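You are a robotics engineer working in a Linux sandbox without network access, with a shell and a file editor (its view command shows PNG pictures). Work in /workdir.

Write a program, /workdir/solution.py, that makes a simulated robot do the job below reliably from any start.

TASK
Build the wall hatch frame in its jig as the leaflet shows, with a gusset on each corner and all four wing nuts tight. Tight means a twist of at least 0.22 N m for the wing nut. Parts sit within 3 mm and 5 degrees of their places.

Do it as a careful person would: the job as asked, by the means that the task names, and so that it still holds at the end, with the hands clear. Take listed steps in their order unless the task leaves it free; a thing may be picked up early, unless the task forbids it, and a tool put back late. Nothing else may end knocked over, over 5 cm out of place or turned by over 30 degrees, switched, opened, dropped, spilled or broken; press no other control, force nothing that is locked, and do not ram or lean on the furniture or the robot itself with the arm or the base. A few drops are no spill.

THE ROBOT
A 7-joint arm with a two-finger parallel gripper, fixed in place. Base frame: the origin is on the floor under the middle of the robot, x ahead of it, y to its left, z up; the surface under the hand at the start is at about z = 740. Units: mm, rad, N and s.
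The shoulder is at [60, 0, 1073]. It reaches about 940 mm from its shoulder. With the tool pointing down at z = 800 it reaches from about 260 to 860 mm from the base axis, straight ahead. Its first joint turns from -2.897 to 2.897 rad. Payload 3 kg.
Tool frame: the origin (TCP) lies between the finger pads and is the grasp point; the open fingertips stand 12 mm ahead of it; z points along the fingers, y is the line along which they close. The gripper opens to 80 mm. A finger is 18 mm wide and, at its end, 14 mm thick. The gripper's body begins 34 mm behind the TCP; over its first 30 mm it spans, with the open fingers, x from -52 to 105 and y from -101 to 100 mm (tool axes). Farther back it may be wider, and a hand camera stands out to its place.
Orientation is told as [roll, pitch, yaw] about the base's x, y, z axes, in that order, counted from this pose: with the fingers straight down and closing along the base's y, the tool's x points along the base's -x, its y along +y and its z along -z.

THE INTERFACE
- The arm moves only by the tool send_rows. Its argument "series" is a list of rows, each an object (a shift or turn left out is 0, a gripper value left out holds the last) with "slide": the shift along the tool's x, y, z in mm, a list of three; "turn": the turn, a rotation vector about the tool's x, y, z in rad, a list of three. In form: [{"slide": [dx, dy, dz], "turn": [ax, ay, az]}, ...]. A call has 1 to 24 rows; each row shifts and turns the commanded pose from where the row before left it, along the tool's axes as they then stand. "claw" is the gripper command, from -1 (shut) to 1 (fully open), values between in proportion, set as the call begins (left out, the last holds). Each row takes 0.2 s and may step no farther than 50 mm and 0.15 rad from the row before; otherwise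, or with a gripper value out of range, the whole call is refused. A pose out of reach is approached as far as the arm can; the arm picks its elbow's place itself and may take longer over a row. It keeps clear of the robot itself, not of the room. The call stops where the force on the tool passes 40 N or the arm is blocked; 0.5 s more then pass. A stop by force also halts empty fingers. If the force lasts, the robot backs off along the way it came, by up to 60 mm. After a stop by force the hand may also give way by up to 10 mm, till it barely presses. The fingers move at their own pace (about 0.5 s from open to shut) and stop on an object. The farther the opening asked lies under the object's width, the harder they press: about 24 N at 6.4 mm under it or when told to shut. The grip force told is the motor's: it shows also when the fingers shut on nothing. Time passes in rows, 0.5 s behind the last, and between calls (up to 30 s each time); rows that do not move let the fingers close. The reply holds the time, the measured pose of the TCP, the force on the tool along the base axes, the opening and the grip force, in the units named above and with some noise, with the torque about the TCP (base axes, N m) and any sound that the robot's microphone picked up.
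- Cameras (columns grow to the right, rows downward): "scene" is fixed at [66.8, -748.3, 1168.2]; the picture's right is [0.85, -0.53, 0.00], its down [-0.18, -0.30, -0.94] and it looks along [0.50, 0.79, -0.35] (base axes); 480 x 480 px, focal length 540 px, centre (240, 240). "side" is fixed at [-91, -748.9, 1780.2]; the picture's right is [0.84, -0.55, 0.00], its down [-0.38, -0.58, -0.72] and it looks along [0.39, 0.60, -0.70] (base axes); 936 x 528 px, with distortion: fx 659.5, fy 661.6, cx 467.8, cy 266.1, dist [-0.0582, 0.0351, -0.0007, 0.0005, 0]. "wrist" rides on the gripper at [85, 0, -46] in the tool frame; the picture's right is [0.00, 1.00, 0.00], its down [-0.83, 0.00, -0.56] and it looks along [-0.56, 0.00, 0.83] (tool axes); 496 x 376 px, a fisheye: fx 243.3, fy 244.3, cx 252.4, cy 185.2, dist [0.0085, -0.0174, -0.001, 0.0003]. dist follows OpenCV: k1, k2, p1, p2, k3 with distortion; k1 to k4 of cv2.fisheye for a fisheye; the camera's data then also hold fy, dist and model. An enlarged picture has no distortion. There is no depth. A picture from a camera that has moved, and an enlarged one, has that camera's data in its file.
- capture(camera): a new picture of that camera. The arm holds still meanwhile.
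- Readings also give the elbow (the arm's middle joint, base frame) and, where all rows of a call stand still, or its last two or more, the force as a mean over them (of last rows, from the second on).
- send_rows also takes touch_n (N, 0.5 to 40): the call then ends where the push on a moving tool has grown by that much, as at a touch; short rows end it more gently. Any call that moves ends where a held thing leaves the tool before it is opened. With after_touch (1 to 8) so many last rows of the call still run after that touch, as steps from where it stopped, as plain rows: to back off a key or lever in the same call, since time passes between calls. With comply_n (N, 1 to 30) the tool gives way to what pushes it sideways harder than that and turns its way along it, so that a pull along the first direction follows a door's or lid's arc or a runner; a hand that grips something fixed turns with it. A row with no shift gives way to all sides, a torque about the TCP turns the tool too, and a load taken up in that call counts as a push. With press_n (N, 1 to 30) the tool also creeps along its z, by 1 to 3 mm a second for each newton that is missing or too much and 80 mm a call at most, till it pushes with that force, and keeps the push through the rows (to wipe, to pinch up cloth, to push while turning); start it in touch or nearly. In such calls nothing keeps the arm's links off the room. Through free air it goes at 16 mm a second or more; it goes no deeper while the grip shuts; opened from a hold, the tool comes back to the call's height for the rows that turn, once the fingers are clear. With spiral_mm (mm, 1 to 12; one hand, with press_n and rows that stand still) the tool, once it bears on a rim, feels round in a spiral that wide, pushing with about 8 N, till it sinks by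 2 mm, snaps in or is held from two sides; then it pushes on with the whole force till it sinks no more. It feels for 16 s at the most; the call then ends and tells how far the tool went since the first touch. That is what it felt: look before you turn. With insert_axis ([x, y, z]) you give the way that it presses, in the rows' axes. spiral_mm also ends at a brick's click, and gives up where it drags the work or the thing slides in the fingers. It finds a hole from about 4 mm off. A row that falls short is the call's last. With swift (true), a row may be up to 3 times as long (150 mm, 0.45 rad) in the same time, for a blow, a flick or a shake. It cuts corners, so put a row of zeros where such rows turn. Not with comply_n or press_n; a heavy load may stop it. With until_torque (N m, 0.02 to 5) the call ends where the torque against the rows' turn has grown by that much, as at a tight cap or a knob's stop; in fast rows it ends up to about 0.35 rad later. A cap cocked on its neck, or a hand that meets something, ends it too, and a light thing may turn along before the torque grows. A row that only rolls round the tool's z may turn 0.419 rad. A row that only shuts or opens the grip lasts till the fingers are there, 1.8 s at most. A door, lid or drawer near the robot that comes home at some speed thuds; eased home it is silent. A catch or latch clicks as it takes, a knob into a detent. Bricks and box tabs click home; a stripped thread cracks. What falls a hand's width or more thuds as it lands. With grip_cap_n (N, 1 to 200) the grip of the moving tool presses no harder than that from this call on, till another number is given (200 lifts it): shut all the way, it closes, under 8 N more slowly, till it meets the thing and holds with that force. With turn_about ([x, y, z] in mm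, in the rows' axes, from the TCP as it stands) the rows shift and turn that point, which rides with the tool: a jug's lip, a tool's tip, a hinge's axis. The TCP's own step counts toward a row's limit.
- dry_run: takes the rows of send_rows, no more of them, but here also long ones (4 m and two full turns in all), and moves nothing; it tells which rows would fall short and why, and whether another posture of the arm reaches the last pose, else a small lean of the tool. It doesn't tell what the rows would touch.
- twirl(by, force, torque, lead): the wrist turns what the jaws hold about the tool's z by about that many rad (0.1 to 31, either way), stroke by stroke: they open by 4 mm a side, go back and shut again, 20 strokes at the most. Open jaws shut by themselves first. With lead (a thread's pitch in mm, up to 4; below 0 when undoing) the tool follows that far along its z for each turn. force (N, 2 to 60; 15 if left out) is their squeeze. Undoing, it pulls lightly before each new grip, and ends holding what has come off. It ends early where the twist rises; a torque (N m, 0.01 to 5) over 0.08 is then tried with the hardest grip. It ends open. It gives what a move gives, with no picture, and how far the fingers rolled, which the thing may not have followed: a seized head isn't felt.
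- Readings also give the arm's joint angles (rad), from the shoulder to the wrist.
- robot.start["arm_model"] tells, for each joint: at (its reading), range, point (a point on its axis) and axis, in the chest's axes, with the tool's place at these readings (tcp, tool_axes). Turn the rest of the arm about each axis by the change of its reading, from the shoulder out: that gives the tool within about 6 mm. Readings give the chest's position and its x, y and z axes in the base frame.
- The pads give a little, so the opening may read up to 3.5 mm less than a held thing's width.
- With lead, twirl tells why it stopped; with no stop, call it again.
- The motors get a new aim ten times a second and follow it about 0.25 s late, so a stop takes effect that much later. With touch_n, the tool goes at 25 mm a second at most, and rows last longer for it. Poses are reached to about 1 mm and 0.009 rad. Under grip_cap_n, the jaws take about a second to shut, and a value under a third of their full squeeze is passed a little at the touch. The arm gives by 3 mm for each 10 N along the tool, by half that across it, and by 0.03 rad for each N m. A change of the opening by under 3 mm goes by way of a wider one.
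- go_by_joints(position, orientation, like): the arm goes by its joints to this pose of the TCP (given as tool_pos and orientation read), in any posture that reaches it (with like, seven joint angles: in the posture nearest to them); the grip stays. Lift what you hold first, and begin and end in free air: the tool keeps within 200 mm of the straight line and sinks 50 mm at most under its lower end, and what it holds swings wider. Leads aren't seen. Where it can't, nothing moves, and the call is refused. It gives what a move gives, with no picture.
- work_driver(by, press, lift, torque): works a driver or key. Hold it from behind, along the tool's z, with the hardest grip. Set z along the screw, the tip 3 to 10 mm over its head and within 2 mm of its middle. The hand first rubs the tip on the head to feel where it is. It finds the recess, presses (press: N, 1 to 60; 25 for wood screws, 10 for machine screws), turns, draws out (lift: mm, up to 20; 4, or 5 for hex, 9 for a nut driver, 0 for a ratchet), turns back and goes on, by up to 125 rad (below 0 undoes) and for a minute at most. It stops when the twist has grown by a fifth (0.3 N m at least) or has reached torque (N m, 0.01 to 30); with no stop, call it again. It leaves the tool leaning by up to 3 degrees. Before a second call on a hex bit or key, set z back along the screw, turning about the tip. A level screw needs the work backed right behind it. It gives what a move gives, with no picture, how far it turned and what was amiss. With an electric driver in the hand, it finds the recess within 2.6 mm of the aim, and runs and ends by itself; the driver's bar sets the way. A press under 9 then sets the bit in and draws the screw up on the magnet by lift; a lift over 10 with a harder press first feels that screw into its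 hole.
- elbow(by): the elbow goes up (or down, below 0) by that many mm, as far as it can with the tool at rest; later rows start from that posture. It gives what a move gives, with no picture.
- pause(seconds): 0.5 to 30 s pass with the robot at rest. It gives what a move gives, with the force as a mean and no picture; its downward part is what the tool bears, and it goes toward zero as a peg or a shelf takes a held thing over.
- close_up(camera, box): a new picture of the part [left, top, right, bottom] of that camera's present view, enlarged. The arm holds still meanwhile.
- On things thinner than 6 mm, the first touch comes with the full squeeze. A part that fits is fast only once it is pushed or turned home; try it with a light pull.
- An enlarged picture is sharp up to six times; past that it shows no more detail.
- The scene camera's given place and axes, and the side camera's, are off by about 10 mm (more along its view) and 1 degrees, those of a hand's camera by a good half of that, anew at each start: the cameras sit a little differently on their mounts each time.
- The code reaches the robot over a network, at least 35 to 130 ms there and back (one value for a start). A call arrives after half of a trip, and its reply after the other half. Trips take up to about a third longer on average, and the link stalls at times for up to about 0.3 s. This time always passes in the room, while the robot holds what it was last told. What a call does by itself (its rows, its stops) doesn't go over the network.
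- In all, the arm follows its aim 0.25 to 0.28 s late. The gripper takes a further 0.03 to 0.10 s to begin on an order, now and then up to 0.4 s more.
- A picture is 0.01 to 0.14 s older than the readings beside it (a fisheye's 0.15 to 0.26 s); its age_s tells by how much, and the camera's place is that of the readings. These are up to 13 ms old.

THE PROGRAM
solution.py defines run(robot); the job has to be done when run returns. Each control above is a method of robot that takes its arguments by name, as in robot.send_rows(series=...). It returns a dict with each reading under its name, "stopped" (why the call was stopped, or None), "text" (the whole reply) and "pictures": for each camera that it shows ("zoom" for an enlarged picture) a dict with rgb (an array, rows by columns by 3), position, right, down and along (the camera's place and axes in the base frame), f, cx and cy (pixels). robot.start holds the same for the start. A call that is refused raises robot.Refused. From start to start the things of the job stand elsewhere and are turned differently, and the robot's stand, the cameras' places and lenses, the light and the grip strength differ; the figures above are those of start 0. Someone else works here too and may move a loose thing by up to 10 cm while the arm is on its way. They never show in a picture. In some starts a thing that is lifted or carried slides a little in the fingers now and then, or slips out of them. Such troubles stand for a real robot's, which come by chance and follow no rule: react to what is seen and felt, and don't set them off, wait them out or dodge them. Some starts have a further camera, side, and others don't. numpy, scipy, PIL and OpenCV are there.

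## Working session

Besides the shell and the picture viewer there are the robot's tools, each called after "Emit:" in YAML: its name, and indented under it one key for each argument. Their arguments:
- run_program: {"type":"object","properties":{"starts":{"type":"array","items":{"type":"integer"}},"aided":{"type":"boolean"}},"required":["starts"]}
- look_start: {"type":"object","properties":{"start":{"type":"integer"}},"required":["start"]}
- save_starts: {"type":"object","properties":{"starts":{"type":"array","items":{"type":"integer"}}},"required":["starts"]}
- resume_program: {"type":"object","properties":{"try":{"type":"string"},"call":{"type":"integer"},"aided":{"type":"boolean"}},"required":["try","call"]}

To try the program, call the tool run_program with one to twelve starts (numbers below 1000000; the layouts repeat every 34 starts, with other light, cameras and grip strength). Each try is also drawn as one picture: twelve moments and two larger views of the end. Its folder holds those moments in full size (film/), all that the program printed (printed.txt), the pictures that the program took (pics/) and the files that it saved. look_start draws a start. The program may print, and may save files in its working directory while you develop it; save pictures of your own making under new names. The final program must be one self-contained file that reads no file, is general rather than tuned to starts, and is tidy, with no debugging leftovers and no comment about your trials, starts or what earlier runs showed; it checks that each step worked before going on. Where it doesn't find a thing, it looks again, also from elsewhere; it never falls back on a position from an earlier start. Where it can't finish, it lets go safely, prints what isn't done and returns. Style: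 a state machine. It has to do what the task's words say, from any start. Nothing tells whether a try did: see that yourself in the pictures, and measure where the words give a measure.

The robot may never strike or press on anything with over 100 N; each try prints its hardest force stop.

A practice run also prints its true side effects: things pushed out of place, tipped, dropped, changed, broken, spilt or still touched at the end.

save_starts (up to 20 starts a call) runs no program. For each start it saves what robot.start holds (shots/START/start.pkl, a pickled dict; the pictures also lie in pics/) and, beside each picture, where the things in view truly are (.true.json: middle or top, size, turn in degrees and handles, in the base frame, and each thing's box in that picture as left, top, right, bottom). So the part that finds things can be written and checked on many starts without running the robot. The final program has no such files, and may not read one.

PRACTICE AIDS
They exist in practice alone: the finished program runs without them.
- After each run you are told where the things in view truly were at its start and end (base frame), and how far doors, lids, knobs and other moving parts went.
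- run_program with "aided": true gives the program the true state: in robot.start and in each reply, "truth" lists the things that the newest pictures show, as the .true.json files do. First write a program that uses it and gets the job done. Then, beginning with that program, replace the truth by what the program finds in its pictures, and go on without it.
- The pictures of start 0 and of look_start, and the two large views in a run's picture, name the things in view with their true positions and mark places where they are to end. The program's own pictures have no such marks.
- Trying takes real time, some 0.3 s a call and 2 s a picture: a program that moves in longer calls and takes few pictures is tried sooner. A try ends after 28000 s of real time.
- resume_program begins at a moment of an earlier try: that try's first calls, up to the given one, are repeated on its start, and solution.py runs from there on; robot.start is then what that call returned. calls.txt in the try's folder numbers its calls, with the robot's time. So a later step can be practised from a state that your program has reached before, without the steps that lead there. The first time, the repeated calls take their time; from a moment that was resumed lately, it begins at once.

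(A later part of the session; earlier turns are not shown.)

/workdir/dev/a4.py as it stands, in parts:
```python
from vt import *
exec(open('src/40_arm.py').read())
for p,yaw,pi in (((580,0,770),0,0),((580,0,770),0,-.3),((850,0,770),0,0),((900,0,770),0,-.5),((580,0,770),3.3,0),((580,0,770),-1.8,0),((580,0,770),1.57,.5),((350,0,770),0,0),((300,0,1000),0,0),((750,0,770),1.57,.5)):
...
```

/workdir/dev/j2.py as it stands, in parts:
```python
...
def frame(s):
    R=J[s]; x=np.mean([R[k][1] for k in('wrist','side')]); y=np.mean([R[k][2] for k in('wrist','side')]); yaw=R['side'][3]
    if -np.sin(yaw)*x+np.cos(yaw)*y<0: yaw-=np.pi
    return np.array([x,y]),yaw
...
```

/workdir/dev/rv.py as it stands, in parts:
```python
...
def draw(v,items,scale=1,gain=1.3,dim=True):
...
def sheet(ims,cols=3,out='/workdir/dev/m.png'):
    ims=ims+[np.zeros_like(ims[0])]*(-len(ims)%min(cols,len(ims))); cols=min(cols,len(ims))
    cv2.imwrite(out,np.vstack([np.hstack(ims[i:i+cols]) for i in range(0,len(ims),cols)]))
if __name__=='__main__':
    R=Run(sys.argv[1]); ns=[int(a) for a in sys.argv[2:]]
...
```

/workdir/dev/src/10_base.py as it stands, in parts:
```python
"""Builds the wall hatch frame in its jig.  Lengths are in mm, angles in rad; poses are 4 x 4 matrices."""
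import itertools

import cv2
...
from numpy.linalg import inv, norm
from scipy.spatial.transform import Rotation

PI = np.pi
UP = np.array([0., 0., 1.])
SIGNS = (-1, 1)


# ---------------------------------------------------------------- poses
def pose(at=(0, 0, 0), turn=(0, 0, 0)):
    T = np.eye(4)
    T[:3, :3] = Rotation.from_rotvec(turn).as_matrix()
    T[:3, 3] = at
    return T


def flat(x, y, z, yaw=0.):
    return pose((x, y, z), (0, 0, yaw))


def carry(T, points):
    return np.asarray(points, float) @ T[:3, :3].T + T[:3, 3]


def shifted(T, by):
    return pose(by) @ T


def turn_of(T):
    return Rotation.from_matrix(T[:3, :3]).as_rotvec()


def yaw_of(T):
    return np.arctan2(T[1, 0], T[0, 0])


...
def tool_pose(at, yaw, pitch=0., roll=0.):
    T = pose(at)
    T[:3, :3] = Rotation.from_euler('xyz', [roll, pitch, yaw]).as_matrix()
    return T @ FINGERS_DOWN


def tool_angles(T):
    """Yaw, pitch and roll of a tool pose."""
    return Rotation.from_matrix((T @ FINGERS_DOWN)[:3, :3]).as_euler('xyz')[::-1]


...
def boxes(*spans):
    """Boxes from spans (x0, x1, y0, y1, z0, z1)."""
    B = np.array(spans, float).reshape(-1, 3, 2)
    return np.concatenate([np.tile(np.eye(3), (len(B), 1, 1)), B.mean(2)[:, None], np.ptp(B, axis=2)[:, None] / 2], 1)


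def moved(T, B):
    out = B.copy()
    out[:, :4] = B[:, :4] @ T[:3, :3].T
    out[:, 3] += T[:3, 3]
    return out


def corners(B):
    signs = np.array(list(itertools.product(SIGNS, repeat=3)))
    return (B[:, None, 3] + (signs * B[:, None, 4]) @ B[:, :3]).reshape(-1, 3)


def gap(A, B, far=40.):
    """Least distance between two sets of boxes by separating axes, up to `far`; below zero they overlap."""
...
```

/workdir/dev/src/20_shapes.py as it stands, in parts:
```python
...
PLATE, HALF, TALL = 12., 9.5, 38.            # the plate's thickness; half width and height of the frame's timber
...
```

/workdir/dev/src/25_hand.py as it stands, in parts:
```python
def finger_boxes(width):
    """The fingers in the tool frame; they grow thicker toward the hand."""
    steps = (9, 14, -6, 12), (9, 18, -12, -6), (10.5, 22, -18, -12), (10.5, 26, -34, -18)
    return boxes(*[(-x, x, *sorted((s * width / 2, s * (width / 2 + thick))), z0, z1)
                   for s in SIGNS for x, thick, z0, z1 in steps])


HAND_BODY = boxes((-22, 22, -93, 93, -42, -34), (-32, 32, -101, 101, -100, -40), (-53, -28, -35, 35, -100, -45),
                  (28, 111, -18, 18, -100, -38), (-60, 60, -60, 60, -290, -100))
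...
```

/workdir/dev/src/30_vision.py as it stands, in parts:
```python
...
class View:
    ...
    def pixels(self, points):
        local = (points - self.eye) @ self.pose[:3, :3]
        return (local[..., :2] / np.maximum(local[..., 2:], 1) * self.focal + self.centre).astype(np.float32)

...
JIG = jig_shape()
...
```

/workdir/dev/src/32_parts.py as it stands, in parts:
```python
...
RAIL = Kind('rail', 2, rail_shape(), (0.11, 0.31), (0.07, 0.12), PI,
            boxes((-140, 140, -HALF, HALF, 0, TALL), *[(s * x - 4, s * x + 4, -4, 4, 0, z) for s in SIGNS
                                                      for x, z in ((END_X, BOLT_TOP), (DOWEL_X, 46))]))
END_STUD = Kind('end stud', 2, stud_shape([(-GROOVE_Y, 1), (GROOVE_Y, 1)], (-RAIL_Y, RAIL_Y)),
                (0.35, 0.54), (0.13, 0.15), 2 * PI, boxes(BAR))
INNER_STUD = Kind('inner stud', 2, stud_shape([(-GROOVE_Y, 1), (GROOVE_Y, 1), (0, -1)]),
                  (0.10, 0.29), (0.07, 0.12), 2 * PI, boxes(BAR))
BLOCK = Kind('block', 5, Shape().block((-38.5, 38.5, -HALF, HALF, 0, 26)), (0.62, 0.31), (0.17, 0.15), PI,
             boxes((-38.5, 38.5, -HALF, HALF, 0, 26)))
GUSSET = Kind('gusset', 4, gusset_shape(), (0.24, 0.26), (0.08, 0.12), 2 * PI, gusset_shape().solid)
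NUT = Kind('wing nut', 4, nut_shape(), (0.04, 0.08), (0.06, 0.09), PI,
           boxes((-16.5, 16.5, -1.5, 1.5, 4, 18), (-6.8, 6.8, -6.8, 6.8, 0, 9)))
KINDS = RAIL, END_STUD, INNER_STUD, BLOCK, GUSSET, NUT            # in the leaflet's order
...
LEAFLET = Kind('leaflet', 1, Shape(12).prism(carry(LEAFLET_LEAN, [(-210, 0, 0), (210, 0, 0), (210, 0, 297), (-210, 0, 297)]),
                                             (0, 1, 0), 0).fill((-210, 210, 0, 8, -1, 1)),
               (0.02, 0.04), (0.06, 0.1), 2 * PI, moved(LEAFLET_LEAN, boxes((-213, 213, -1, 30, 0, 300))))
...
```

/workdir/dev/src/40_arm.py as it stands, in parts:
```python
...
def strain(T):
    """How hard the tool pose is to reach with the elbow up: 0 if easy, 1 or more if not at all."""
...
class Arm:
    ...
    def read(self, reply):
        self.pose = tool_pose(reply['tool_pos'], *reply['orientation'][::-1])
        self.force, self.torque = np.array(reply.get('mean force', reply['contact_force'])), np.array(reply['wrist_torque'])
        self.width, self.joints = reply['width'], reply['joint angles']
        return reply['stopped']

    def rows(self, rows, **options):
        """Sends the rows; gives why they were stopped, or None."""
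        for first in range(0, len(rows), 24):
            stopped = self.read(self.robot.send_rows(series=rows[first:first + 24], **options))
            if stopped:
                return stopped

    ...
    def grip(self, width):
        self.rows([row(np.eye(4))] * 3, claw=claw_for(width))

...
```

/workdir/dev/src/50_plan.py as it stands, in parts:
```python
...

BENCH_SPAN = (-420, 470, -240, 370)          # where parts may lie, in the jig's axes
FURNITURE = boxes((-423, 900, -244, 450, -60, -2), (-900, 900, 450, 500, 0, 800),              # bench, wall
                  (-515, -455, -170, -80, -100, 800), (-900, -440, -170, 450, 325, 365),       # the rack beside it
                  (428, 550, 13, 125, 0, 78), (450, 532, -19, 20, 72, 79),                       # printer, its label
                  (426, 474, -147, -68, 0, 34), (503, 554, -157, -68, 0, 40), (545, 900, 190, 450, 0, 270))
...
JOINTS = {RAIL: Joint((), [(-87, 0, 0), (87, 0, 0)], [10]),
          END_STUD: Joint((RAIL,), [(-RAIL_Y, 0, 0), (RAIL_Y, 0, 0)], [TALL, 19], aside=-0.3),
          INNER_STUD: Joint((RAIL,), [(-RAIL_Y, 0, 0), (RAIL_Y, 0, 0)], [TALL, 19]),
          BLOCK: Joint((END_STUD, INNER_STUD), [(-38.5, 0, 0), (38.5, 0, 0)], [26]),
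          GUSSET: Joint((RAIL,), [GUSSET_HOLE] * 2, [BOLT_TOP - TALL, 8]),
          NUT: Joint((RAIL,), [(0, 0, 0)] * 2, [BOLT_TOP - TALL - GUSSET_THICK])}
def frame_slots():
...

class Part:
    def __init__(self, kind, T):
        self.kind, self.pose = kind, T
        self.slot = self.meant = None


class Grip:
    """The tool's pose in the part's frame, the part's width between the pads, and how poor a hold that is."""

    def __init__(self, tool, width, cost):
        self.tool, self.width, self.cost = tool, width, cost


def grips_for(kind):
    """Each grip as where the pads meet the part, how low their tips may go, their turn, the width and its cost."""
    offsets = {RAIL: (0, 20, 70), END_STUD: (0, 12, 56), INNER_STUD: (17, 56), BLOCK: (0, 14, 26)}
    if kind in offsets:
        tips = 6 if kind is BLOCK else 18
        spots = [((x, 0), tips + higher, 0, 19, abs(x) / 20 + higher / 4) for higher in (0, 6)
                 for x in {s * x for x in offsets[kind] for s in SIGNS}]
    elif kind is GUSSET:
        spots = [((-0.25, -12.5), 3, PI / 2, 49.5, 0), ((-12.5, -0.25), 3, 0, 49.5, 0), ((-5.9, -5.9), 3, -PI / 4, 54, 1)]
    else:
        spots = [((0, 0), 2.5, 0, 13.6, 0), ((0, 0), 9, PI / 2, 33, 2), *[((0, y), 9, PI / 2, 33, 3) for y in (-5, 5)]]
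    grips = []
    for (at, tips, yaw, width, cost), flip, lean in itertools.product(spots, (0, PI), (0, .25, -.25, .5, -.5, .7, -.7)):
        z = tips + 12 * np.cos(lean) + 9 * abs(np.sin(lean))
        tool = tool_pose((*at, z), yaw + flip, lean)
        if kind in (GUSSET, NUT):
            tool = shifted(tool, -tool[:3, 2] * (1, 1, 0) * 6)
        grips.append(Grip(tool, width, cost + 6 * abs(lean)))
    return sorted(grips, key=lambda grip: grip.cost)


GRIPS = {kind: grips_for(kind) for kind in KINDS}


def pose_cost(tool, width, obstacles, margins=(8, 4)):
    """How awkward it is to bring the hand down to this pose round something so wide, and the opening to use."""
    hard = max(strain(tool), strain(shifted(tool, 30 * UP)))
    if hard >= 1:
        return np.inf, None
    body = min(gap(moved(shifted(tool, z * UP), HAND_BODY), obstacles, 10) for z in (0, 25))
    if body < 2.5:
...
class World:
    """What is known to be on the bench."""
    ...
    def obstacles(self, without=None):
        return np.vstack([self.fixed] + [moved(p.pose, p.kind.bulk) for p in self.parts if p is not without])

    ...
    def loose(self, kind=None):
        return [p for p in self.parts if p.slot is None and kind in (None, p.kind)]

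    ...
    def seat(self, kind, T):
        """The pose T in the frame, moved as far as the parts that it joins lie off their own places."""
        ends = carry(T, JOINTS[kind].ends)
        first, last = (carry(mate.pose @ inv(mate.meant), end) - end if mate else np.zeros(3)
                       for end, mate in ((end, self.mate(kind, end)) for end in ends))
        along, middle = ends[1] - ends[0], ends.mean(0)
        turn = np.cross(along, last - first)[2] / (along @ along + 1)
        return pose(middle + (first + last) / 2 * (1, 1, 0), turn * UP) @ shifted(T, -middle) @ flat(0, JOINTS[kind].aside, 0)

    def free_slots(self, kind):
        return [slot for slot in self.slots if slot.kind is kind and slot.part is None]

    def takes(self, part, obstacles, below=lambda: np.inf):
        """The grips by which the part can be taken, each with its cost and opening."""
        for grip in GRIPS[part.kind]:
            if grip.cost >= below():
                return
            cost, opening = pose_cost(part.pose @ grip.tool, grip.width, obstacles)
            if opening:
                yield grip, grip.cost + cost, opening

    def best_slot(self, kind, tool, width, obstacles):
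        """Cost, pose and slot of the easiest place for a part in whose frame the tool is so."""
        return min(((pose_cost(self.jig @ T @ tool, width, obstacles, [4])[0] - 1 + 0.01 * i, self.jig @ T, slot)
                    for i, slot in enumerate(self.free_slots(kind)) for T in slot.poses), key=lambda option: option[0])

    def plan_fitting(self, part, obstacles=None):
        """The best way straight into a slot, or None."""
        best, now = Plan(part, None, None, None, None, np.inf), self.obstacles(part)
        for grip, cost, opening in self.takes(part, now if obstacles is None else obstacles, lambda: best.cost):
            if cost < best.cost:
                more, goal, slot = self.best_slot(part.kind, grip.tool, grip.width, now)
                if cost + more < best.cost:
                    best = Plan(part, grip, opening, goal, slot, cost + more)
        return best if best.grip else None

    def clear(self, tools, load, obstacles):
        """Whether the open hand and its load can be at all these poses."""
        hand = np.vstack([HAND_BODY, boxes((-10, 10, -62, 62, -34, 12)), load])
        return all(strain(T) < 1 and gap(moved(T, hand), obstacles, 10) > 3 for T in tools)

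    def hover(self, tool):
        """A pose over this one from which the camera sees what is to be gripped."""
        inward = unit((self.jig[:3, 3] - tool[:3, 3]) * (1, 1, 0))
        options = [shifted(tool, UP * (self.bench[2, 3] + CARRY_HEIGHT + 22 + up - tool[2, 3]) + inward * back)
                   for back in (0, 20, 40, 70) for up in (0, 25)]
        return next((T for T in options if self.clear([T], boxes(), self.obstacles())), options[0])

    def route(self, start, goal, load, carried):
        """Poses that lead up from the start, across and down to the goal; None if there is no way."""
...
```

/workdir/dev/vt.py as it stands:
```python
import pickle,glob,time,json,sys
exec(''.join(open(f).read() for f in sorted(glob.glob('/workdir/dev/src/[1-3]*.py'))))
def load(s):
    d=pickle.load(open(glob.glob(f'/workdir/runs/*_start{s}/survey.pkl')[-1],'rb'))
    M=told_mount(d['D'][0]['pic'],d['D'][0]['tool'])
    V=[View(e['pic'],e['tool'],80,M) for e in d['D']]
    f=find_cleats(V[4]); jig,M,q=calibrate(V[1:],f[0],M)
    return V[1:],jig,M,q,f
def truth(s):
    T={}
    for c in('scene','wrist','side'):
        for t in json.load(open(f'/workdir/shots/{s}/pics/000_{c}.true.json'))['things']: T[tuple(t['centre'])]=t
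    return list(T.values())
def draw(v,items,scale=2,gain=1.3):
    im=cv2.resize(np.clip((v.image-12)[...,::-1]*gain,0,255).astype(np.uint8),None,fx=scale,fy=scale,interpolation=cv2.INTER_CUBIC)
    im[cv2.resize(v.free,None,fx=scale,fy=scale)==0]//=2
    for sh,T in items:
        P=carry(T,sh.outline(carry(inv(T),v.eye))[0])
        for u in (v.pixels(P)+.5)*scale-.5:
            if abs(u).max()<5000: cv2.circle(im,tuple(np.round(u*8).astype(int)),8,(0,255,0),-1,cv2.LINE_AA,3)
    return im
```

```bash
cd /workdir/dev; cp -r src src_v1; python3 - <<'E'
s=open('src/50_plan.py').read()
a=s.index('class Grip:'); b=s.index('GRIPS = {kind')
s=s[:a]+'''class Grip:
    """A way to hold a part, and how poor a one it is.  `hold` is the tool's pose in the part's frame, with the part
    so wide between the pads.  The hand may come askew, at `tool`, round a greater span: shutting squares the part."""

    def __init__(self, hold, width, cost, exact, skew=0., roll=0.):
        self.hold, self.width, self.exact = hold, width, exact
        self.cost = cost + 5 * abs(skew) + 14 * abs(roll)
        askew = pose(turn=skew * UP) @ pose(turn=roll * np.cross(hold[:3, 1], UP))
        self.tool = shifted(askew @ shifted(hold, -hold[:3, 3]), hold[:3, 3])
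        self.span = width / np.cos(skew) / np.cos(roll) + 22 * np.tan(abs(skew)) + 20 * np.tan(abs(roll))


def grips_for(kind):
    """Spots are where the pads meet the part, how low their tips may go, their turn, the width, and the cost."""
    offsets = {RAIL: (0, 20, 70, 90), END_STUD: (0, 12, 56, 70), INNER_STUD: (17, 56, 70), BLOCK: (0, 14, 26)}
    skews = [(0, 0), (.3, 0), (-.3, 0), (.6, 0), (-.6, 0)]
    if kind in offsets:
        tips = 6 if kind is BLOCK else 18
        spots = [((x, 0), tips + higher, 0, 19, abs(x) / 20 + higher / 4) for higher in (0, 6)
                 for x in {s * x for x in offsets[kind] for s in SIGNS}]
        skews += [(0, .3), (0, -.3)]
    elif kind is GUSSET:
        spots = [((-0.25, -12.5), 3, PI / 2, 49.5, 0), ((-12.5, -0.25), 3, 0, 49.5, 0), ((-5.9, -5.9), 3, -PI / 4, 54, 1)]
        skews = skews[:3]
    else:
        spots = [((0, 0), 2.5, 0, 13.6, 0), *[((0, y), 9, PI / 2, 33, 2 + abs(y) / 5) for y in (-5, 0, 5)]]
    grips = []
    for (at, tips, yaw, width, cost), flip, lean in itertools.product(spots, (0, PI), (0, .25, -.25, .5, -.5, .75, -.75)):
        hold = tool_pose((*at, tips + 12 * np.cos(lean) + 9 * abs(np.sin(lean))), yaw + flip, lean)
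        if kind in (GUSSET, NUT):
            hold = shifted(hold, -hold[:3, 2] * (1, 1, 0) * 6)
        exact = not (lean or cost) if kind is NUT else abs(lean) < 0.6 and abs(at[0]) < 60
        grips += [Grip(hold, width, cost + 6 * abs(lean), exact, *skew) for skew in (skews[:1] if width == 33 else skews)]
    return sorted(grips, key=lambda grip: grip.cost)


'''+s[b:]
s=s.replace("pose_cost(part.pose @ grip.tool, grip.width, obstacles)","pose_cost(part.pose @ grip.tool, grip.span, obstacles)")
s=s.replace("            if cost < best.cost:\n                more, goal, slot = self.best_slot(part.kind, grip.tool,","            if cost < best.cost and grip.exact:\n                more, goal, slot = self.best_slot(part.kind, grip.hold,")
open('src/50_plan.py','w').write(s)
E
cat > a8.py <<'E'
from rv import *
L=pickle.load(open('layouts.pkl','rb'))
print({k.name:len(g) for k,g in GRIPS.items()})
def desc(g):
    d=turn_of(g.tool@inv(g.hold)); lean=tool_angles(g.hold)[1]
    return (f'x{g.hold[0,3]:.0f}' if abs(g.hold[0,3])>15 else '')+(f'L{lean:.1f}' if abs(lean)>.01 else '')+(f'S{d[2]:.1f}' if abs(d[2])>.01 else '')+('R' if norm(d[:2])>.01 else '')+f'w{g.width:.0f}'
for s,d in L.items():
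    t=time.time(); W=World(d['jig'],d['leaflet']); W.parts=[Part(KINDS[k],T) for k,T in d['parts']]; lf=inv(W.bench)@d['leaflet']
    txt=f'{s}:'
    for kind in KINDS:
        while W.loose(kind):
            P=[p for p in map(W.plan_fitting,W.loose(kind)) if p]
            if not P:
                part=W.loose(kind)[0]; l=inv(W.bench)@part.pose; slot=W.free_slots(kind)[0]; goal=W.jig@slot.poses[0]; tk=list(W.takes(part,W.obstacles(part)))
                txt+=f" X{kind.name[:3]}({l[0,3]:.0f},{l[1,3]:.0f},{np.degrees(yaw_of(l)):.0f},r{norm(part.pose[:2,3]-[60,0]):.0f},{len(tk)}"+(':'+desc(min(tk,key=lambda t:t[1])[0]) if tk else '')+')'
            else:
                p=min(P,key=lambda p:p.cost); part,slot,goal=p.part,p.slot,p.goal
                if p.cost>5: txt+=f' {kind.name[:3]}{p.cost:.1f}'+desc(p.grip)
            part.pose=goal; part.slot=slot; slot.part=part
    print(txt,round(time.time()-t),flush=True)
E
export OMP_NUM_THREADS=1 OPENBLAS_NUM_THREADS=1; time python3 a8.py
```

```text
{'rail': 1372, 'end stud': 1372, 'inner stud': 1176, 'block': 980, 'gusset': 126, 'wing nut': 112}
0: end5.8x-56L-0.2w19 Xwin(168,-216,33,r313,30:L0.3w14) Xwin(-404,-67,111,r673,8:L-0.2w33) 2
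1: blo5.3L0.5S-0.3w19 Xwin(124,-131,170,r408,0) Xwin(-388,-130,83,r626,7:L-0.2w33) 2
2: blo8.6L0.5S-0.6w19 2
3: Xblo(372,80,81,r702,0) Xwin(53,-128,173,r410,0) Xwin(-374,-96,90,r604,15:w33) 3
4: inn6.7x56L-0.2w19 blo6.0L0.5S0.6w19 Xblo(392,93,74,r860,0) 3
5: end5.6Rw19 Xblo(417,220,14,r873,0) Xwin(124,-218,138,r372,45:L-0.2w14) Xwin(390,-28,168,r637,11:L0.5w14) Xwin(-385,-125,24,r661,8:L-0.2w14) 2
6: Xblo(51,-131,1,r403,0) gus6.4L-0.2S0.3w50 gus5.3L-0.2S0.3w50 3
7: blo5.5L0.5S-0.3w19 gus5.4L-0.2S-0.3w50 win5.1S0.3w14 Xwin(-68,-237,169,r319,43:L0.3w14) Xwin(468,-34,115,r663,0) 1
9: blo6.0L0.5S-0.6w19 blo6.7L0.5S0.6w19 2
10: inn5.6x17S-0.6w19 win5.1S0.6w14 1
12: Xwin(253,-224,52,r354,51:L0.3w14) Xwin(169,-10,116,r534,0) 1
13: blo6.7L0.5S0.6w19 Xgus(-128,-155,-166,r417,2:L-0.2S-0.3w50) Xwin(-372,-185,89,r540,17:w33) Xwin(-412,27,69,r722,19:L-0.2w33) 2
14: Xblo(103,153,7,r723,0) Xwin(-423,-184,126,r646,3:L-0.5w14) Xwin(77,-131,155,r439,0) Xwin(-140,-149,98,r482,5:L-0.2w14) 3
15: Xblo(434,-33,21,r712,2:x-26L-0.5w19) Xwin(395,-115,105,r624,21:w33) Xwin(33,145,125,r734,2:L0.3S-0.3w14) Xwin(-413,81,105,r779,18:L-0.2w33) 4
16: blo5.5L0.5S0.3w19 gus7.1S-0.3w50 win6.4S-0.6w14 2
real	0m33.024s
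user	0m32.784s
sys	0m0.071s
```

```bash
cd /workdir/dev; python3 - <<'E'
s=open('src/50_plan.py').read()
a=s.index('class Part:')
s=s[:a]+'''class Part:
    def __init__(self, kind, T):
        self.kind, self.pose = kind, T
        self.slot = self.meant = None
        self.in_reach = False                # known to stay so as the frame grows


class Spot:
    """Where the pads can meet a part: the place of their tips, their turn, the part's width there, how poor a hold
    that is, and the most that each figure of a Grip's manner may be."""

    def __init__(self, at, yaw, width, cost, limits, for_fitting=True):
        self.at, self.yaw, self.width, self.cost, self.for_fitting = at, yaw, width, cost, for_fitting
        self.limits = np.array(limits)


def bar_spots(offsets, tips, limits):
    return [Spot((x, 0, tips), 0, 19, abs(x) / 20, limits, abs(x) < 60) for x in {s * x for x in offsets for s in SIGNS}]


BAR_LIMITS, GUSSET_LIMITS = (4, 10, .85, .7, .35), (4, 3, .85, .35, .1)
SPOTS = {RAIL: bar_spots((0, 20, 70, 86), 18, BAR_LIMITS),
         END_STUD: bar_spots((0, 12, 56, 70), 18, BAR_LIMITS),
         INNER_STUD: bar_spots((17, 56, 70), 18, BAR_LIMITS),
         BLOCK: bar_spots((0, 14, 27), 6, (6, 11, .85, .7, .35)) + [Spot((0, 0, 8), PI / 2, 77, 5, (3, 8, .85, 0, 0), False)],
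         GUSSET: [Spot((-0.25, -12.5, 3), PI / 2, 49.5, 0, GUSSET_LIMITS), Spot((-12.5, -0.25, 3), 0, 49.5, 0, GUSSET_LIMITS),
                  Spot((-5.9, -5.9, 3), -PI / 4, 54, 1, GUSSET_LIMITS)],
         NUT: [Spot((0, 0, 2.5), 0, 13.6, 0, (3, 2.5, .85, .8, .25)), Spot((0, 0, 8), PI / 2, 33, 2, (5, 3, .85, .2, .2), False)]}


class Grip:
    """A way to hold a part at a spot.  `hold` is the tool's pose in the part's frame.  The manner is how far the pads
    are moved along and up, and how far the hand leans, is skewed and is rolled.  A skewed or rolled hand comes
    at `tool`, round a greater span, and squares the part as it shuts."""

    def __init__(self, kind, spot, flip, manner):
        self.spot, self.flip, self.manner, self.width = spot, flip, np.array(manner, float), spot.width
        along, up, lean, skew, roll = manner
        turned = tool_pose((0, 0, 0), spot.yaw + flip, lean)
        side = np.cross(turned[:3, 1], UP)
        at = spot.at + side * along + UP * (abs(up) + 12 * np.cos(lean) + 9 * abs(np.sin(lean))) - turned[:3, 2] * (6, 6, 0)
        self.hold, self.tool = shifted(turned, at), pose(at, skew * UP) @ pose(turn=roll * side) @ turned
        self.span = spot.width / np.cos(skew) / np.cos(roll) + 22 * np.tan(abs(skew)) + 20 * np.tan(abs(roll))
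        self.cost = spot.cost + abs(self.manner) @ (0.2, 0.25, 6, 5, 14)
        self.for_fitting = spot.for_fitting and abs(lean) <= (0 if kind is NUT else 0.5)


@functools.lru_cache(None)
def usual_grips(kind):
    manners = [np.array([0, up, lean, *askew]) for up in (0, 6) for lean in (0, .25, -.25, .5, -.5, .75, -.75)
               for askew in ((0, 0), (.3, 0), (-.3, 0), (.6, 0), (-.6, 0))]
    return sorted((Grip(kind, spot, flip, manner) for spot in SPOTS[kind] for flip in (0, PI) for manner in manners
                   if (abs(manner) <= spot.limits).all()), key=lambda grip: grip.cost)


WIDEST, IMPOSSIBLE = 80.4, 100.


def pose_cost(tool, span, obstacles, margins=(8, 4)):
    """How awkward it is to bring the hand down to this pose round something so wide, and the opening to use.
    Over IMPOSSIBLE, the cost tells how much room or reach is lacking."""
    hard = max(strain(tool), strain(shifted(tool, 30 * UP)))
    body = min(gap(moved(shifted(tool, z * UP), HAND_BODY), obstacles, 10) for z in (0, 25))
    options = []
    for margin in margins:
        opening = min(span + 2 * margin, WIDEST)
        room = min(margin, gap(moved(tool, finger_boxes(opening)), obstacles, 10))
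        lack = max(0, 23 * (hard - 1)) + max(0, 2.5 - body) + max(0, 2 - room)
        options.append((IMPOSSIBLE + lack if lack else 2 * hard + max(0, 7 - body) / 2 + max(0, 6 - room) / 2, opening))
    return min(options)


class Plan:
    """How to take a part, and the pose to put it in: in a slot, or (with no slot) on the bench."""

    def __init__(self, part, grip, opening, goal, slot, cost):
        self.part, self.grip, self.opening, self.goal, self.slot, self.cost = part, grip, opening, goal, slot, cost


class World:
    """What is known to be on the bench."""

    def __init__(self, jig, leaflet):
        self.jig, self.bench = jig, jig @ flat(0, 0, -PLATE)
        self.fixed = np.vstack([moved(self.bench, FURNITURE), moved(jig, JIG.solid), moved(leaflet, LEAFLET.bulk)])
        self.parts, self.slots = [], frame_slots()
        self.misses = []                     # tool poses at which a grasp has failed

    def obstacles(self, without=None):
        return np.vstack([self.fixed] + [moved(p.pose, p.kind.bulk) for p in self.parts if p is not without])

    def occluders(self, without=None):
        return np.vstack([moved(self.jig, JIG.solid)] + [moved(p.pose, p.kind.shape.solid) for p in self.parts if p is not without])

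    def obstacles_later(self, part):
        """The obstacles as they will be when it is this part's turn."""
        rank = KINDS.index(part.kind)
        return np.vstack([self.fixed] + [moved(p.pose, p.kind.bulk) for p in self.loose() if KINDS.index(p.kind) > rank]
                         + [moved(self.jig @ s.poses[0], s.kind.bulk) for s in self.slots if KINDS.index(s.kind) <= rank])

    def loose(self, kind=None):
        return [p for p in self.parts if p.slot is None and kind in (None, p.kind)]

    def free_slots(self, kind=None):
        return [slot for slot in self.slots if slot.part is None and kind in (None, slot.kind)]

    def mate(self, kind, point):
        """The part of the frame that one of this kind joins at that point."""
        return min((p for p in self.parts if p.slot and p.kind in JOINTS[kind].mates), default=None,
                   key=lambda p: norm((abs(carry(inv(p.pose), point)[:2]) - (p.kind.radius, 0)).clip(0)))

    def seat(self, kind, T):
        """The pose T in the frame, moved as far as the parts that it joins lie off their own places."""
        ends = carry(T, JOINTS[kind].ends)
        first, last = (carry(mate.pose @ inv(mate.meant), end) - end if mate else np.zeros(3)
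                       for end, mate in ((end, self.mate(kind, end)) for end in ends))
        along, middle = ends[1] - ends[0], ends.mean(0)
        turn = np.cross(along, last - first)[2] / (along @ along + 1)
        return pose(middle + (first + last) / 2 * (1, 1, 0), turn * UP) @ shifted(T, -middle) @ flat(0, JOINTS[kind].aside, 0)

    def take_cost(self, T, grip, obstacles):
        tool = T @ grip.tool
        cost, opening = pose_cost(tool, grip.span, obstacles)
        misses = sum(norm((tool - miss)[:3, 3]) + 50 * norm(turn_of(inv(miss) @ tool)) < 10 for miss in self.misses)
        return cost + (grip.cost + 2 * misses) * (1 if cost < IMPOSSIBLE else 0.1), opening

    def easy_to_take(self, kind, T, obstacles, most):
        grips = itertools.takewhile(lambda grip: grip.cost < most, usual_grips(kind))
        return any(self.take_cost(T, grip, obstacles)[0] < most for grip in grips)

    def takes(self, part):
        """Grips by which the part can be taken at all, with cost and opening: usual ones, and such as are found
        by varying them."""
        obstacles, chance = self.obstacles(part), np.random.default_rng(len(self.misses))
        rated = sorted(((*self.take_cost(part.pose, grip, obstacles), grip) for grip in usual_grips(part.kind)), key=first)
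        leaders = {(take[2].spot, take[2].flip): take for take in reversed(rated)}
        for take in sorted(leaders.values(), key=first)[:5 if rated[0][0] > 6 else 0]:
            for size in np.geomspace(0.5, 0.04, 200):
                spot, flip, manner = take[2].spot, take[2].flip, take[2].manner
                step = size * chance.normal(size=5) * (chance.random(5) < 0.6) * spot.limits
                grip = Grip(part.kind, spot, flip, np.clip(manner + step, -spot.limits, spot.limits))
                take = min(take, (*self.take_cost(part.pose, grip, obstacles), grip), key=first)
            rated.append(take)
        return sorted((take for take in rated if take[0] < IMPOSSIBLE), key=first)

    def best_slot(self, kind, hold, width, obstacles):
        """Cost, pose and slot of the easiest place for a part that is held so."""
        return min(((pose_cost(self.jig @ T @ hold, width, obstacles, [4])[0] + 0.01 * i, self.jig @ T, slot)
                    for i, slot in enumerate(self.free_slots(kind)) for T in slot.poses), key=first)

    def plan_fitting(self, part, most=8.):
        """The best way straight into a slot, or None."""
        best, obstacles = None, self.obstacles(part)
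        for grip in usual_grips(part.kind):
            if grip.for_fitting and grip.cost + 1 < most:
                cost, opening = self.take_cost(part.pose, grip, obstacles)
                if cost + 1 < most:
                    more, goal, slot = self.best_slot(part.kind, grip.hold, grip.width, obstacles)
                    if cost + more < most:
                        best, most = Plan(part, grip, opening, goal, slot, cost + more), cost + more
        return best

    def parking(self, part, hold, width):
        """A free place on the bench for a part that is held so, from which it is easy to take; or None."""
        now, later = self.obstacles(part), self.obstacles_later(part)
        things = np.vstack([now[1:], later[1:]])
        x, y, _ = carry(inv(self.bench), part.pose[:3, 3])
        places = sorted(itertools.product(range(-330, 331, 30), range(-200, 131, 30), np.arange(8) * PI / 4),
                        key=lambda place: np.hypot(place[0] - x, place[1] - y))
        for room, place in itertools.product((25, 10), places):
            T = self.bench @ flat(*place[:2], 0, place[2])
            bulk = moved(T, part.kind.bulk)
            if (gap(bulk, things) > room and carry(inv(self.bench), corners(bulk))[:, 1].min() > FRONT_EDGE + 20
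                    and pose_cost(T @ hold, width, now, [4])[0] < 2 and self.easy_to_take(part.kind, T, later, 1.2)):
                return T

    def plan_parking(self, part):
        for cost, opening, grip in self.takes(part)[:3]:
            goal = self.parking(part, grip.hold, grip.width)
            if goal is not None:
                return Plan(part, grip, opening, goal, None, cost)

    def next_plan(self):
        """First fetches out what the growing frame would shut in; then fits a part of the kind whose turn it is,
        or moves it, or a neighbour that is in the way, to a better place."""
        kind = self.free_slots()[0].kind
        for part in self.loose():
            part.in_reach = part.in_reach or self.easy_to_take(part.kind, part.pose, self.obstacles_later(part), 7)
            if not part.in_reach and gap(moved(part.pose, part.kind.bulk), moved(self.jig, JIG.solid), 100) < 100:
                plan = self.plan_parking(part)
                if plan:
                    return plan
        plans = [plan for plan in map(self.plan_fitting, self.loose(kind)) if plan]
        if plans:
            return min(plans, key=lambda plan: plan.cost)
        near = [(min(gap(moved(p.pose, p.kind.bulk), moved(q.pose, q.kind.bulk), 60) for q in self.loose(kind)), p)
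                for p in self.loose()]
        return next(filter(None, (self.plan_parking(p) for apart, p in sorted(near, key=first) if apart < 60)), None)

'''+s[s.index('    def clear(self'):]
s=s.replace("BENCH_SPAN = (-420, 470, -240, 370)          # where parts may lie, in the jig's axes\nFURNITURE = boxes((-423, 900, -244,","FRONT_EDGE = -244\nBENCH_SPAN = (-425, 500, FRONT_EDGE, 370)          # where parts may lie, in the jig's axes\nFURNITURE = boxes((-423, 900, FRONT_EDGE,")
s=s.replace("        first, last = (carry","        one, other = (carry").replace("last - first","other - one").replace("(first + last)","(one + other)")
open('src/50_plan.py','w').write(s)
s=open('src/10_base.py').read()
s=s.replace("import itertools\n","import functools\nimport itertools\nimport operator\n").replace("SIGNS = (-1, 1)\n","SIGNS = (-1, 1)\nfirst = operator.itemgetter(0)\n")
open('src/10_base.py','w').write(s)
s=open('src/40_arm.py').read()
s=s.replace("for first in range(0, len(rows), 24)","for i in range(0, len(rows), 24)").replace("rows[first:first + 24]","rows[i:i + 24]")
open('src/40_arm.py','w').write(s)
E
cat > a8.py <<'E'
from rv import *
L=pickle.load(open('layouts.pkl','rb'))
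def desc(g):
    return f'w{g.width:.0f}'+(f'x{g.hold[0,3]:.0f}' if abs(g.hold[0,3])>15 else '')+''.join(f'{c}{v:.2f}'.replace('0.','.') for c,v in zip('LSR',g.manner[2:]) if abs(v)>.02)
def play(W):
    txt=''; at=W.jig@tool_pose((0,0,300),PI/2); ok=True
    for it in range(40):
        if not W.free_slots(): break
        p=W.next_plan()
        if p is None:
            kind=W.free_slots()[0].kind; part=W.loose(kind)[0]; l=inv(W.bench)@part.pose; slot=W.free_slots(kind)[0]; ok=False
            txt+=f" XXX{kind.name[:3]}({l[0,3]:.0f},{l[1,3]:.0f},{np.degrees(yaw_of(l)):.0f},r{norm(part.pose[:2,3]-[60,0]):.0f},{len(W.takes(part))})"
            part.pose=W.jig@slot.poses[0]; part.slot=slot; slot.part=part; continue
        part=p.part; l=inv(W.bench)@part.pose; g=inv(W.bench)@p.goal; tool=part.pose@p.grip.tool
        if p.slot is None: txt+=f' P{part.kind.name[:3]}({l[0,3]:.0f},{l[1,3]:.0f})>({g[0,3]:.0f},{g[1,3]:.0f}){p.cost:.1f}{desc(p.grip)}'
        elif p.cost>6: txt+=f' {part.kind.name[:3]}{p.cost:.1f}{desc(p.grip)}'
        if W.route(at,W.hover(tool),boxes(),None) is None: txt+=' !toH'
        if W.route(tool,shifted(p.goal@p.grip.hold,UP*20),moved(inv(p.grip.hold),part.kind.bulk),part) is None: txt+=' !carry'
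        at=shifted(p.goal@p.grip.hold,UP*60); part.pose=p.goal; part.in_reach=True
        if p.slot: part.slot=p.slot; p.slot.part=part
    return ok,txt
def world(s):
    d=L[s]; W=World(d['jig'],d['leaflet']); W.parts=[Part(KINDS[k],T) for k,T in d['parts']]; return W
if __name__=='__main__':
    for s in ([int(a) for a in sys.argv[1:]] or L):
        t=time.time(); print(s,play(world(s))[1],f'[{time.time()-t:.0f}s]',flush=True)
E
export OMP_NUM_THREADS=1 OPENBLAS_NUM_THREADS=1; (python3 a8.py 0 1 2 3 4 5 6 > o1.txt &  python3 a8.py 7 9 10 12 13 14 15 16 > o2.txt; wait); cat o1.txt o2.txt
```

```text
0  end6.8w19x-57L-.25 Pwin(168,-216)>(210,-80)2.3w14L.25 Pwin(-404,-67)>(-330,-80)3.5w33L-.25 [3s]
1  Pwin(124,-131)>(210,-80)4.3w33L.05S.17 blo6.2w19L-.25S-.60 Pwin(-388,-130)>(-330,-140)3.5w33L-.25 [3s]
2  Pblo(305,199)>(300,100)7.2w19x-30L-.50 [7s]
3  Pwin(53,-128)>(330,-200)6.4w33L.20S.02 Pblo(372,80)>(330,100)6.1w77L-.15 Pwin(-374,-96)>(-330,-110)2.9w33 [5s]
4  inn7.6w19x57L-.25 blo7.0w19L.50S.60 Pblo(392,93)>(330,40)9.0w19x-31L.67S-.68 [9s]
5  Pend(-411,77)>(-330,70)8.1w19L.40S-.70R.02 !carry XXXblo(417,220,14,r873,0) Pwin(124,-218)>(210,-140)2.3w14L-.25 Pwin(390,-28)>(330,-20)3.8w14L.50 Pwin(-385,-125)>(-330,-140)2.2w14L-.25 [12s]
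6  Pblo(51,-131)>(300,-170)3.8w19L.08 gus7.4w50L-.25S.30 gus6.3w50L-.25S.30 [4s]
7  blo7.3w19L.50S-.30 gus6.4w50L-.25S-.30 win6.1w14S.30 Pwin(-68,-237)>(-210,-170)2.3w14L.25 XXXwin(468,-34,115,r663,0) [6s]
9  end7.7w19L.50S-.30 blo6.7w19L-.25S-.60 blo7.6w19L.50S.60 [4s]
10  inn6.6w19x17S-.60 win6.1w14S.60 [2s]
12  Pwin(169,-10)>(210,-110)6.4w33R.15 end7.1w19L.25S.60 Pwin(253,-224)>(330,-170)2.3w14L.25 [2s]
13  Pblo(390,72)>(330,70)5.8w19x30L.50S.30 Pgus(-128,-155)>(-180,-170)3.6w50L-.25S-.30 Pwin(-372,-185)>(-330,-200)2.0w33 Pwin(-412,27)>(-330,40)3.5w33L-.25 [3s]
14  Pblo(103,153)>(300,70)6.5w77 Pwin(77,-131)>(330,-110)6.3w33R.20 Pwin(-140,-149)>(-150,-170)2.3w14L-.25 Pwin(-423,-184)>(-330,-170)6.9w14L.50S-.60 [6s]
15  Pblo(434,-33)>(330,-20)4.5w19x-34L-.18S-.14 Pwin(33,145)>(210,100)5.5w14L.25S-.30 Pwin(395,-115)>(330,-110)2.0w33 Pwin(-413,81)>(-330,70)3.5w33L-.25 [5s]
16  blo7.0w19L.50S.60 Pgus(32,-149)>(240,-110)1.8w50L-.10S-.10 win7.4w14S-.60 [4s]
```

```bash
cd /workdir/dev; cat > b4.py <<'E'
from rv import *
import vt
L=pickle.load(open('layouts.pkl','rb'))
ims=[]
for s,pt in ((5,(440,170,30)),(7,(470,-30,30))):
    V,jig,M,q,f=vt.load(s); B=jig@flat(0,0,-PLATE); P=carry(B,pt)
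    V=sorted(V,key=lambda v:norm(v.pixels(P[None])[0]-248))[:2]
    for v in V:
        im=vt.draw(v,[],scale=2)
        for b in moved(B,FURNITURE[4:]):
            c=v.pixels(corners(b[None]))*2
            for i in range(8):
                for k in (1,2,4):
                    if not i&k: cv2.line(im,tuple(c[i].astype(int)),tuple(c[i|k].astype(int)),(0,255,0),1)
        u=np.clip(v.pixels(P[None])[0]*2,300,692).astype(int); ims.append(im[u[1]-300:u[1]+300,u[0]-300:u[0]+300])
sheet(ims,2)
E
python3 b4.py
```

```text
(no output)
```

View /workdir/dev/m.png

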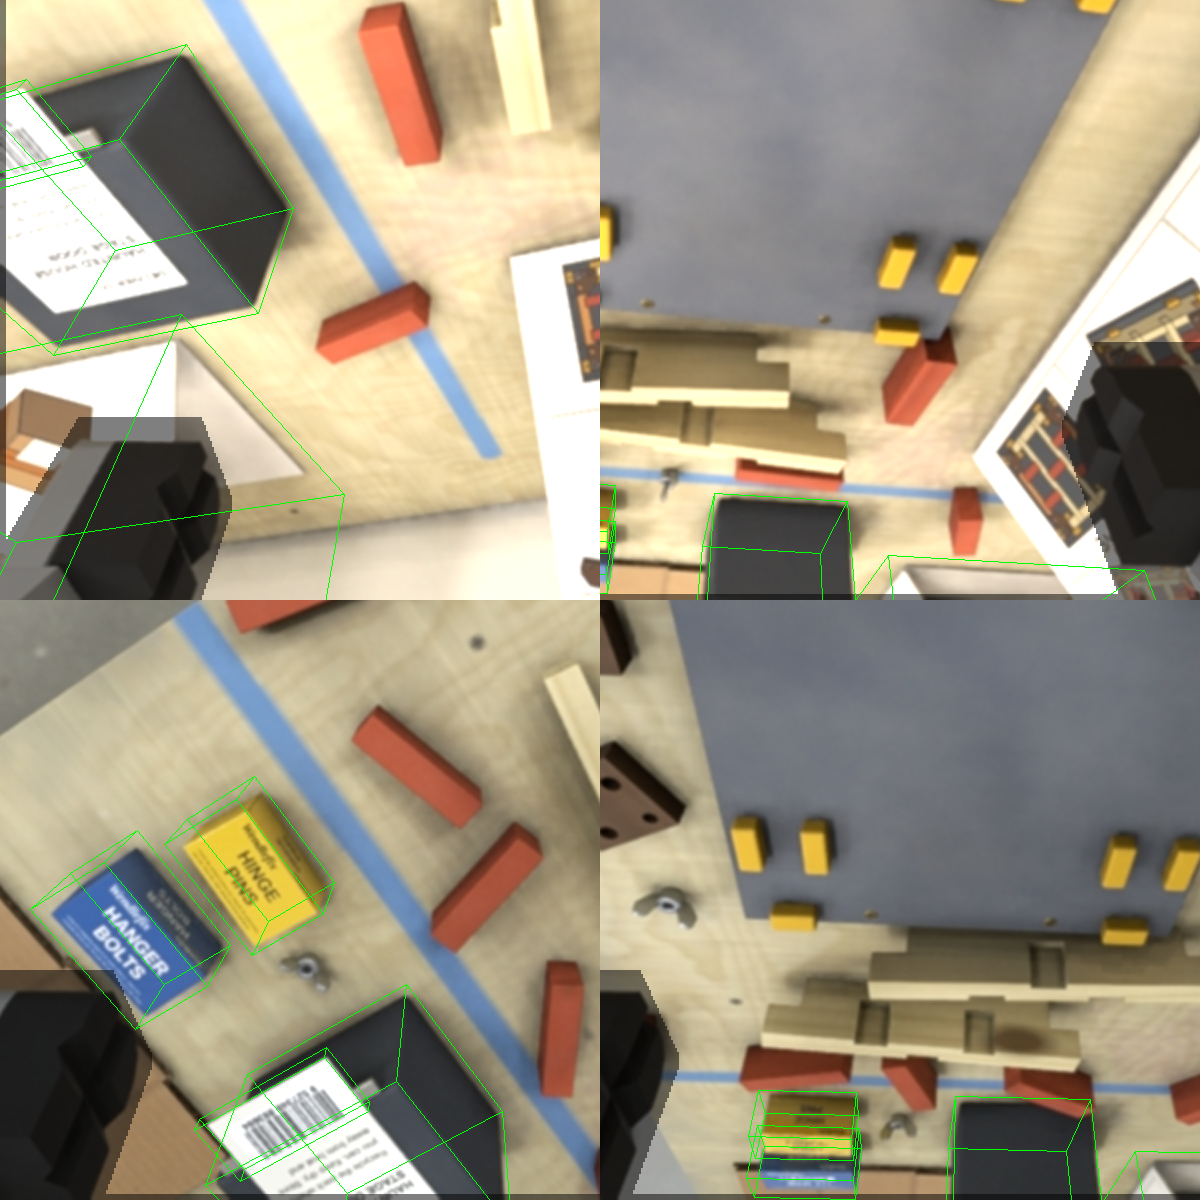

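```bash
cd /workdir/dev; cat > b5.py <<'E'
from a8 import *
from scipy.optimize import differential_evolution
for s,pt,kind in ((5,(417,220),BLOCK),(7,(468,-34),NUT)):
    W=world(s); part=min(W.loose(kind),key=lambda p:norm((inv(W.bench)@p.pose)[:2,3]-pt)); obs=W.fixed
    for spot in SPOTS[kind]:
        for flip in (0,PI):
            r=differential_evolution(lambda m:W.take_cost(part.pose,Grip(kind,spot,flip,m*spot.limits),obs)[0],[(-1,1)]*5,maxiter=20,popsize=8,polish=False,seed=1,tol=0)
            g=Grip(kind,spot,flip,r.x*spot.limits); T=part.pose@g.tool; H=moved(T,HAND_BODY)
            gs=np.array([[gap(H[i:i+1],obs[j:j+1]) for j in range(len(obs))] for i in range(len(H))]); 
            print(s,spot.at,round(flip),f'{r.fun:.1f}',g.manner.round(2),'strain %.2f'%strain(T),'gap %.1f'%gs.min(),np.unravel_index(gs.argmin(),gs.shape),'fing %.1f'%gap(moved(T,finger_boxes(g.span+8)),obs))
E
export OMP_NUM_THREADS=1 OPENBLAS_NUM_THREADS=1; python3 b5.py | sed 's/np.int64//g'
```

```text
5 (0, 0, 6) 0 122.1 [ -0.99 -10.8   -0.57  -0.02   0.27] strain 1.10 gap -16.3 ((1), (4)) fing 11.2
5 (0, 0, 6) 3 103.1 [ 5.32  8.88  0.55 -0.16 -0.35] strain 1.05 gap 1.8 ((4), (22)) fing 6.4
5 (-27, 0, 6) 0 12.6 [-3.78  8.22 -0.21 -0.14  0.31] strain 0.96 gap 6.9 ((1), (4)) fing 6.8
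5 (-27, 0, 6) 3 12.5 [-0.11  9.38  0.21 -0.18 -0.33] strain 0.94 gap 7.0 ((1), (4)) fing 7.1
5 (14, 0, 6) 0 119.3 [  0.41 -10.85  -0.6    0.7   -0.05] strain 1.15 gap -12.3 ((1), (4)) fing 16.8
5 (14, 0, 6) 3 119.1 [  1.89 -10.33   0.62   0.7    0.05] strain 1.04 gap -14.4 ((1), (4)) fing 16.3
5 (-14, 0, 6) 0 103.5 [-4.92 10.89 -0.29 -0.15  0.34] strain 0.91 gap 0.1 ((1), (4)) fing 8.4
5 (-14, 0, 6) 3 13.4 [ 0.72 10.07  0.39 -0.2  -0.34] strain 0.95 gap 7.2 ((1), (4)) fing 7.4
5 (27, 0, 6) 0 119.6 [ -2.43 -10.05  -0.66   0.7   -0.13] strain 1.29 gap -9.0 ((1), (22)) fing 12.7
5 (27, 0, 6) 3 120.0 [ 3.67 10.07  0.64  0.69  0.12] strain 1.31 gap -9.0 ((1), (22)) fing 13.5
5 (0, 0, 8) 0 148.5 [-0.71  7.99 -0.85  0.    0.  ] strain 1.00 gap -44.8 ((3), (4)) fing 18.0
5 (0, 0, 8) 3 119.0 [-2.9   7.74  0.7  -0.    0.  ] strain 1.17 gap -11.3 ((2), (4)) fing 17.7
7 (0, 0, 2.5) 0 110.8 [-2.02 -2.23 -0.28 -0.34 -0.03] strain 0.00 gap -7.8 ((2), (5)) fing 5.9
7 (0, 0, 2.5) 3 106.0 [ 2.59 -2.47  0.54 -0.45  0.  ] strain 0.00 gap -2.8 ((3), (5)) fing 3.7
7 (0, 0, 8) 0 112.5 [1.55 2.94 0.64 0.18 0.02] strain 0.20 gap -3.1 ((1), (5)) fing -4.1
7 (0, 0, 8) 3 114.4 [ 4.52 -2.51 -0.39  0.16  0.19] strain 0.00 gap -8.6 ((0), (5)) fing -0.4
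```

```bash
cd /workdir/dev; python3 - <<'E'
s=open('src/50_plan.py').read()
a=s.index('    def takes(self, part)'); b=s.index('    def best_slot')
s=s[:a]+'''    def takes(self, part):
        """Cost, opening and grip of the ways to take a part: usual ones and, if all are poor, any others."""
        obstacles = self.obstacles(part)

        def rated(grip):
            return *self.take_cost(part.pose, grip, obstacles), grip

        takes = sorted(map(rated, usual_grips(part.kind)), key=first)
        leaders = list(dict.fromkeys((grip.spot, grip.flip) for _, _, grip in takes))
        for spot, flip in leaders[:8 if takes[0][0] > 7 else 0]:
            best = differential_evolution(lambda shares: rated(Grip(part.kind, spot, flip, shares * spot.limits))[0],
                                          [(-1, 1)] * 5, maxiter=16, popsize=6, tol=0, polish=False, seed=len(self.misses))
            takes.append(rated(Grip(part.kind, spot, flip, best.x * spot.limits)))
        return sorted((take for take in takes if take[0] < IMPOSSIBLE), key=first)

'''+s[b:]
s=s.replace("Spot((0, 0, 8), PI / 2, 33, 2, (5, 3, .85, .2, .2), False)]}","Spot((0, 0, 8), PI / 2, 33, 2, (5, 3, .85, .2, .2), False),\n               *[Spot((x, 0, 6), 0, 3, 6, (1, 2, .6, .4, .25), False) for x in (-17.5, 17.5)]]}")
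open('src/50_plan.py','w').write(s)
s=open('src/10_base.py').read()
s=s.replace("from scipy.spatial","from scipy.optimize import differential_evolution\nfrom scipy.spatial")
open('src/10_base.py','w').write(s)
E
export OMP_NUM_THREADS=1 OPENBLAS_NUM_THREADS=1; (python3 a8.py 5 4 > o1.txt &  python3 a8.py 7 12 1 3 > o2.txt; wait); cat o1.txt o2.txt
```

```text
5  Pend(-411,77)>(-330,70)5.5w19L.02S.03R.34 Pblo(417,220)>(330,130)14.0w19x-21L.35S-.17R-.32 Pwin(124,-218)>(210,-140)2.3w14L-.25 Pwin(390,-28)>(330,-20)3.8w14L.50 Pwin(-385,-125)>(-330,-140)2.2w14L-.25 [17s]
4  inn7.6w19x57L-.25 blo7.0w19L.50S.60 Pblo(392,93)>(330,40)9.1w19x-31L.67S-.69 [12s]
7  blo7.3w19L.50S-.30 gus6.4w50L-.25S-.30 win6.1w14S.30 Pwin(-68,-237)>(-210,-170)2.3w14L.25 XXXwin(468,-34,115,r663,0) [16s]
12  Pwin(169,-10)>(210,-110)6.4w33R-.14 end7.1w19L.25S.60 Pwin(253,-224)>(330,-170)2.3w14L.25 [5s]
1  Pwin(124,-131)>(210,-80)4.1w33L.05S.16 blo6.2w19L-.25S-.60 Pwin(-388,-130)>(-330,-140)3.5w33L-.25 [6s]
3  Pwin(53,-128)>(330,-200)5.1w33L.06S.12 Pblo(372,80)>(330,100)6.5w77L-.25 Pwin(-374,-96)>(-330,-110)2.9w33 [8s]
```

```bash
cd /workdir/dev; sed -i 's/for s,pt,kind in .*/for s,pt,kind in ((7,(468,-34),NUT),):/' b5.py; export OMP_NUM_THREADS=1 OPENBLAS_NUM_THREADS=1; python3 b5.py | sed 's/np.int64//g'
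```

```text
7 (0, 0, 2.5) 0 110.8 [-2.02 -2.23 -0.28 -0.34 -0.03] strain 0.00 gap -7.8 ((2), (5)) fing 5.9
7 (0, 0, 2.5) 3 106.0 [ 2.59 -2.47  0.54 -0.45  0.  ] strain 0.00 gap -2.8 ((3), (5)) fing 3.7
7 (0, 0, 8) 0 112.5 [1.55 2.94 0.64 0.18 0.02] strain 0.20 gap -3.1 ((1), (5)) fing -4.1
7 (0, 0, 8) 3 114.4 [ 4.52 -2.51 -0.39  0.16  0.19] strain 0.00 gap -8.6 ((0), (5)) fing -0.4
7 (-17.5, 0, 6) 0 105.2 [ 0.91  1.95 -0.29 -0.4   0.01] strain 0.00 gap -1.3 ((2), (5)) fing 1.7
7 (-17.5, 0, 6) 3 106.8 [-0.96  1.87  0.45 -0.4   0.06] strain 0.00 gap 0.8 ((3), (5)) fing -1.9
7 (17.5, 0, 6) 0 114.4 [ 0.04  1.91 -0.42 -0.15 -0.14] strain 0.00 gap -10.7 ((1), (5)) fing 6.9
7 (17.5, 0, 6) 3 110.5 [ 0.75 -1.83  0.6  -0.33  0.08] strain 0.00 gap -6.7 ((3), (5)) fing 8.0
```

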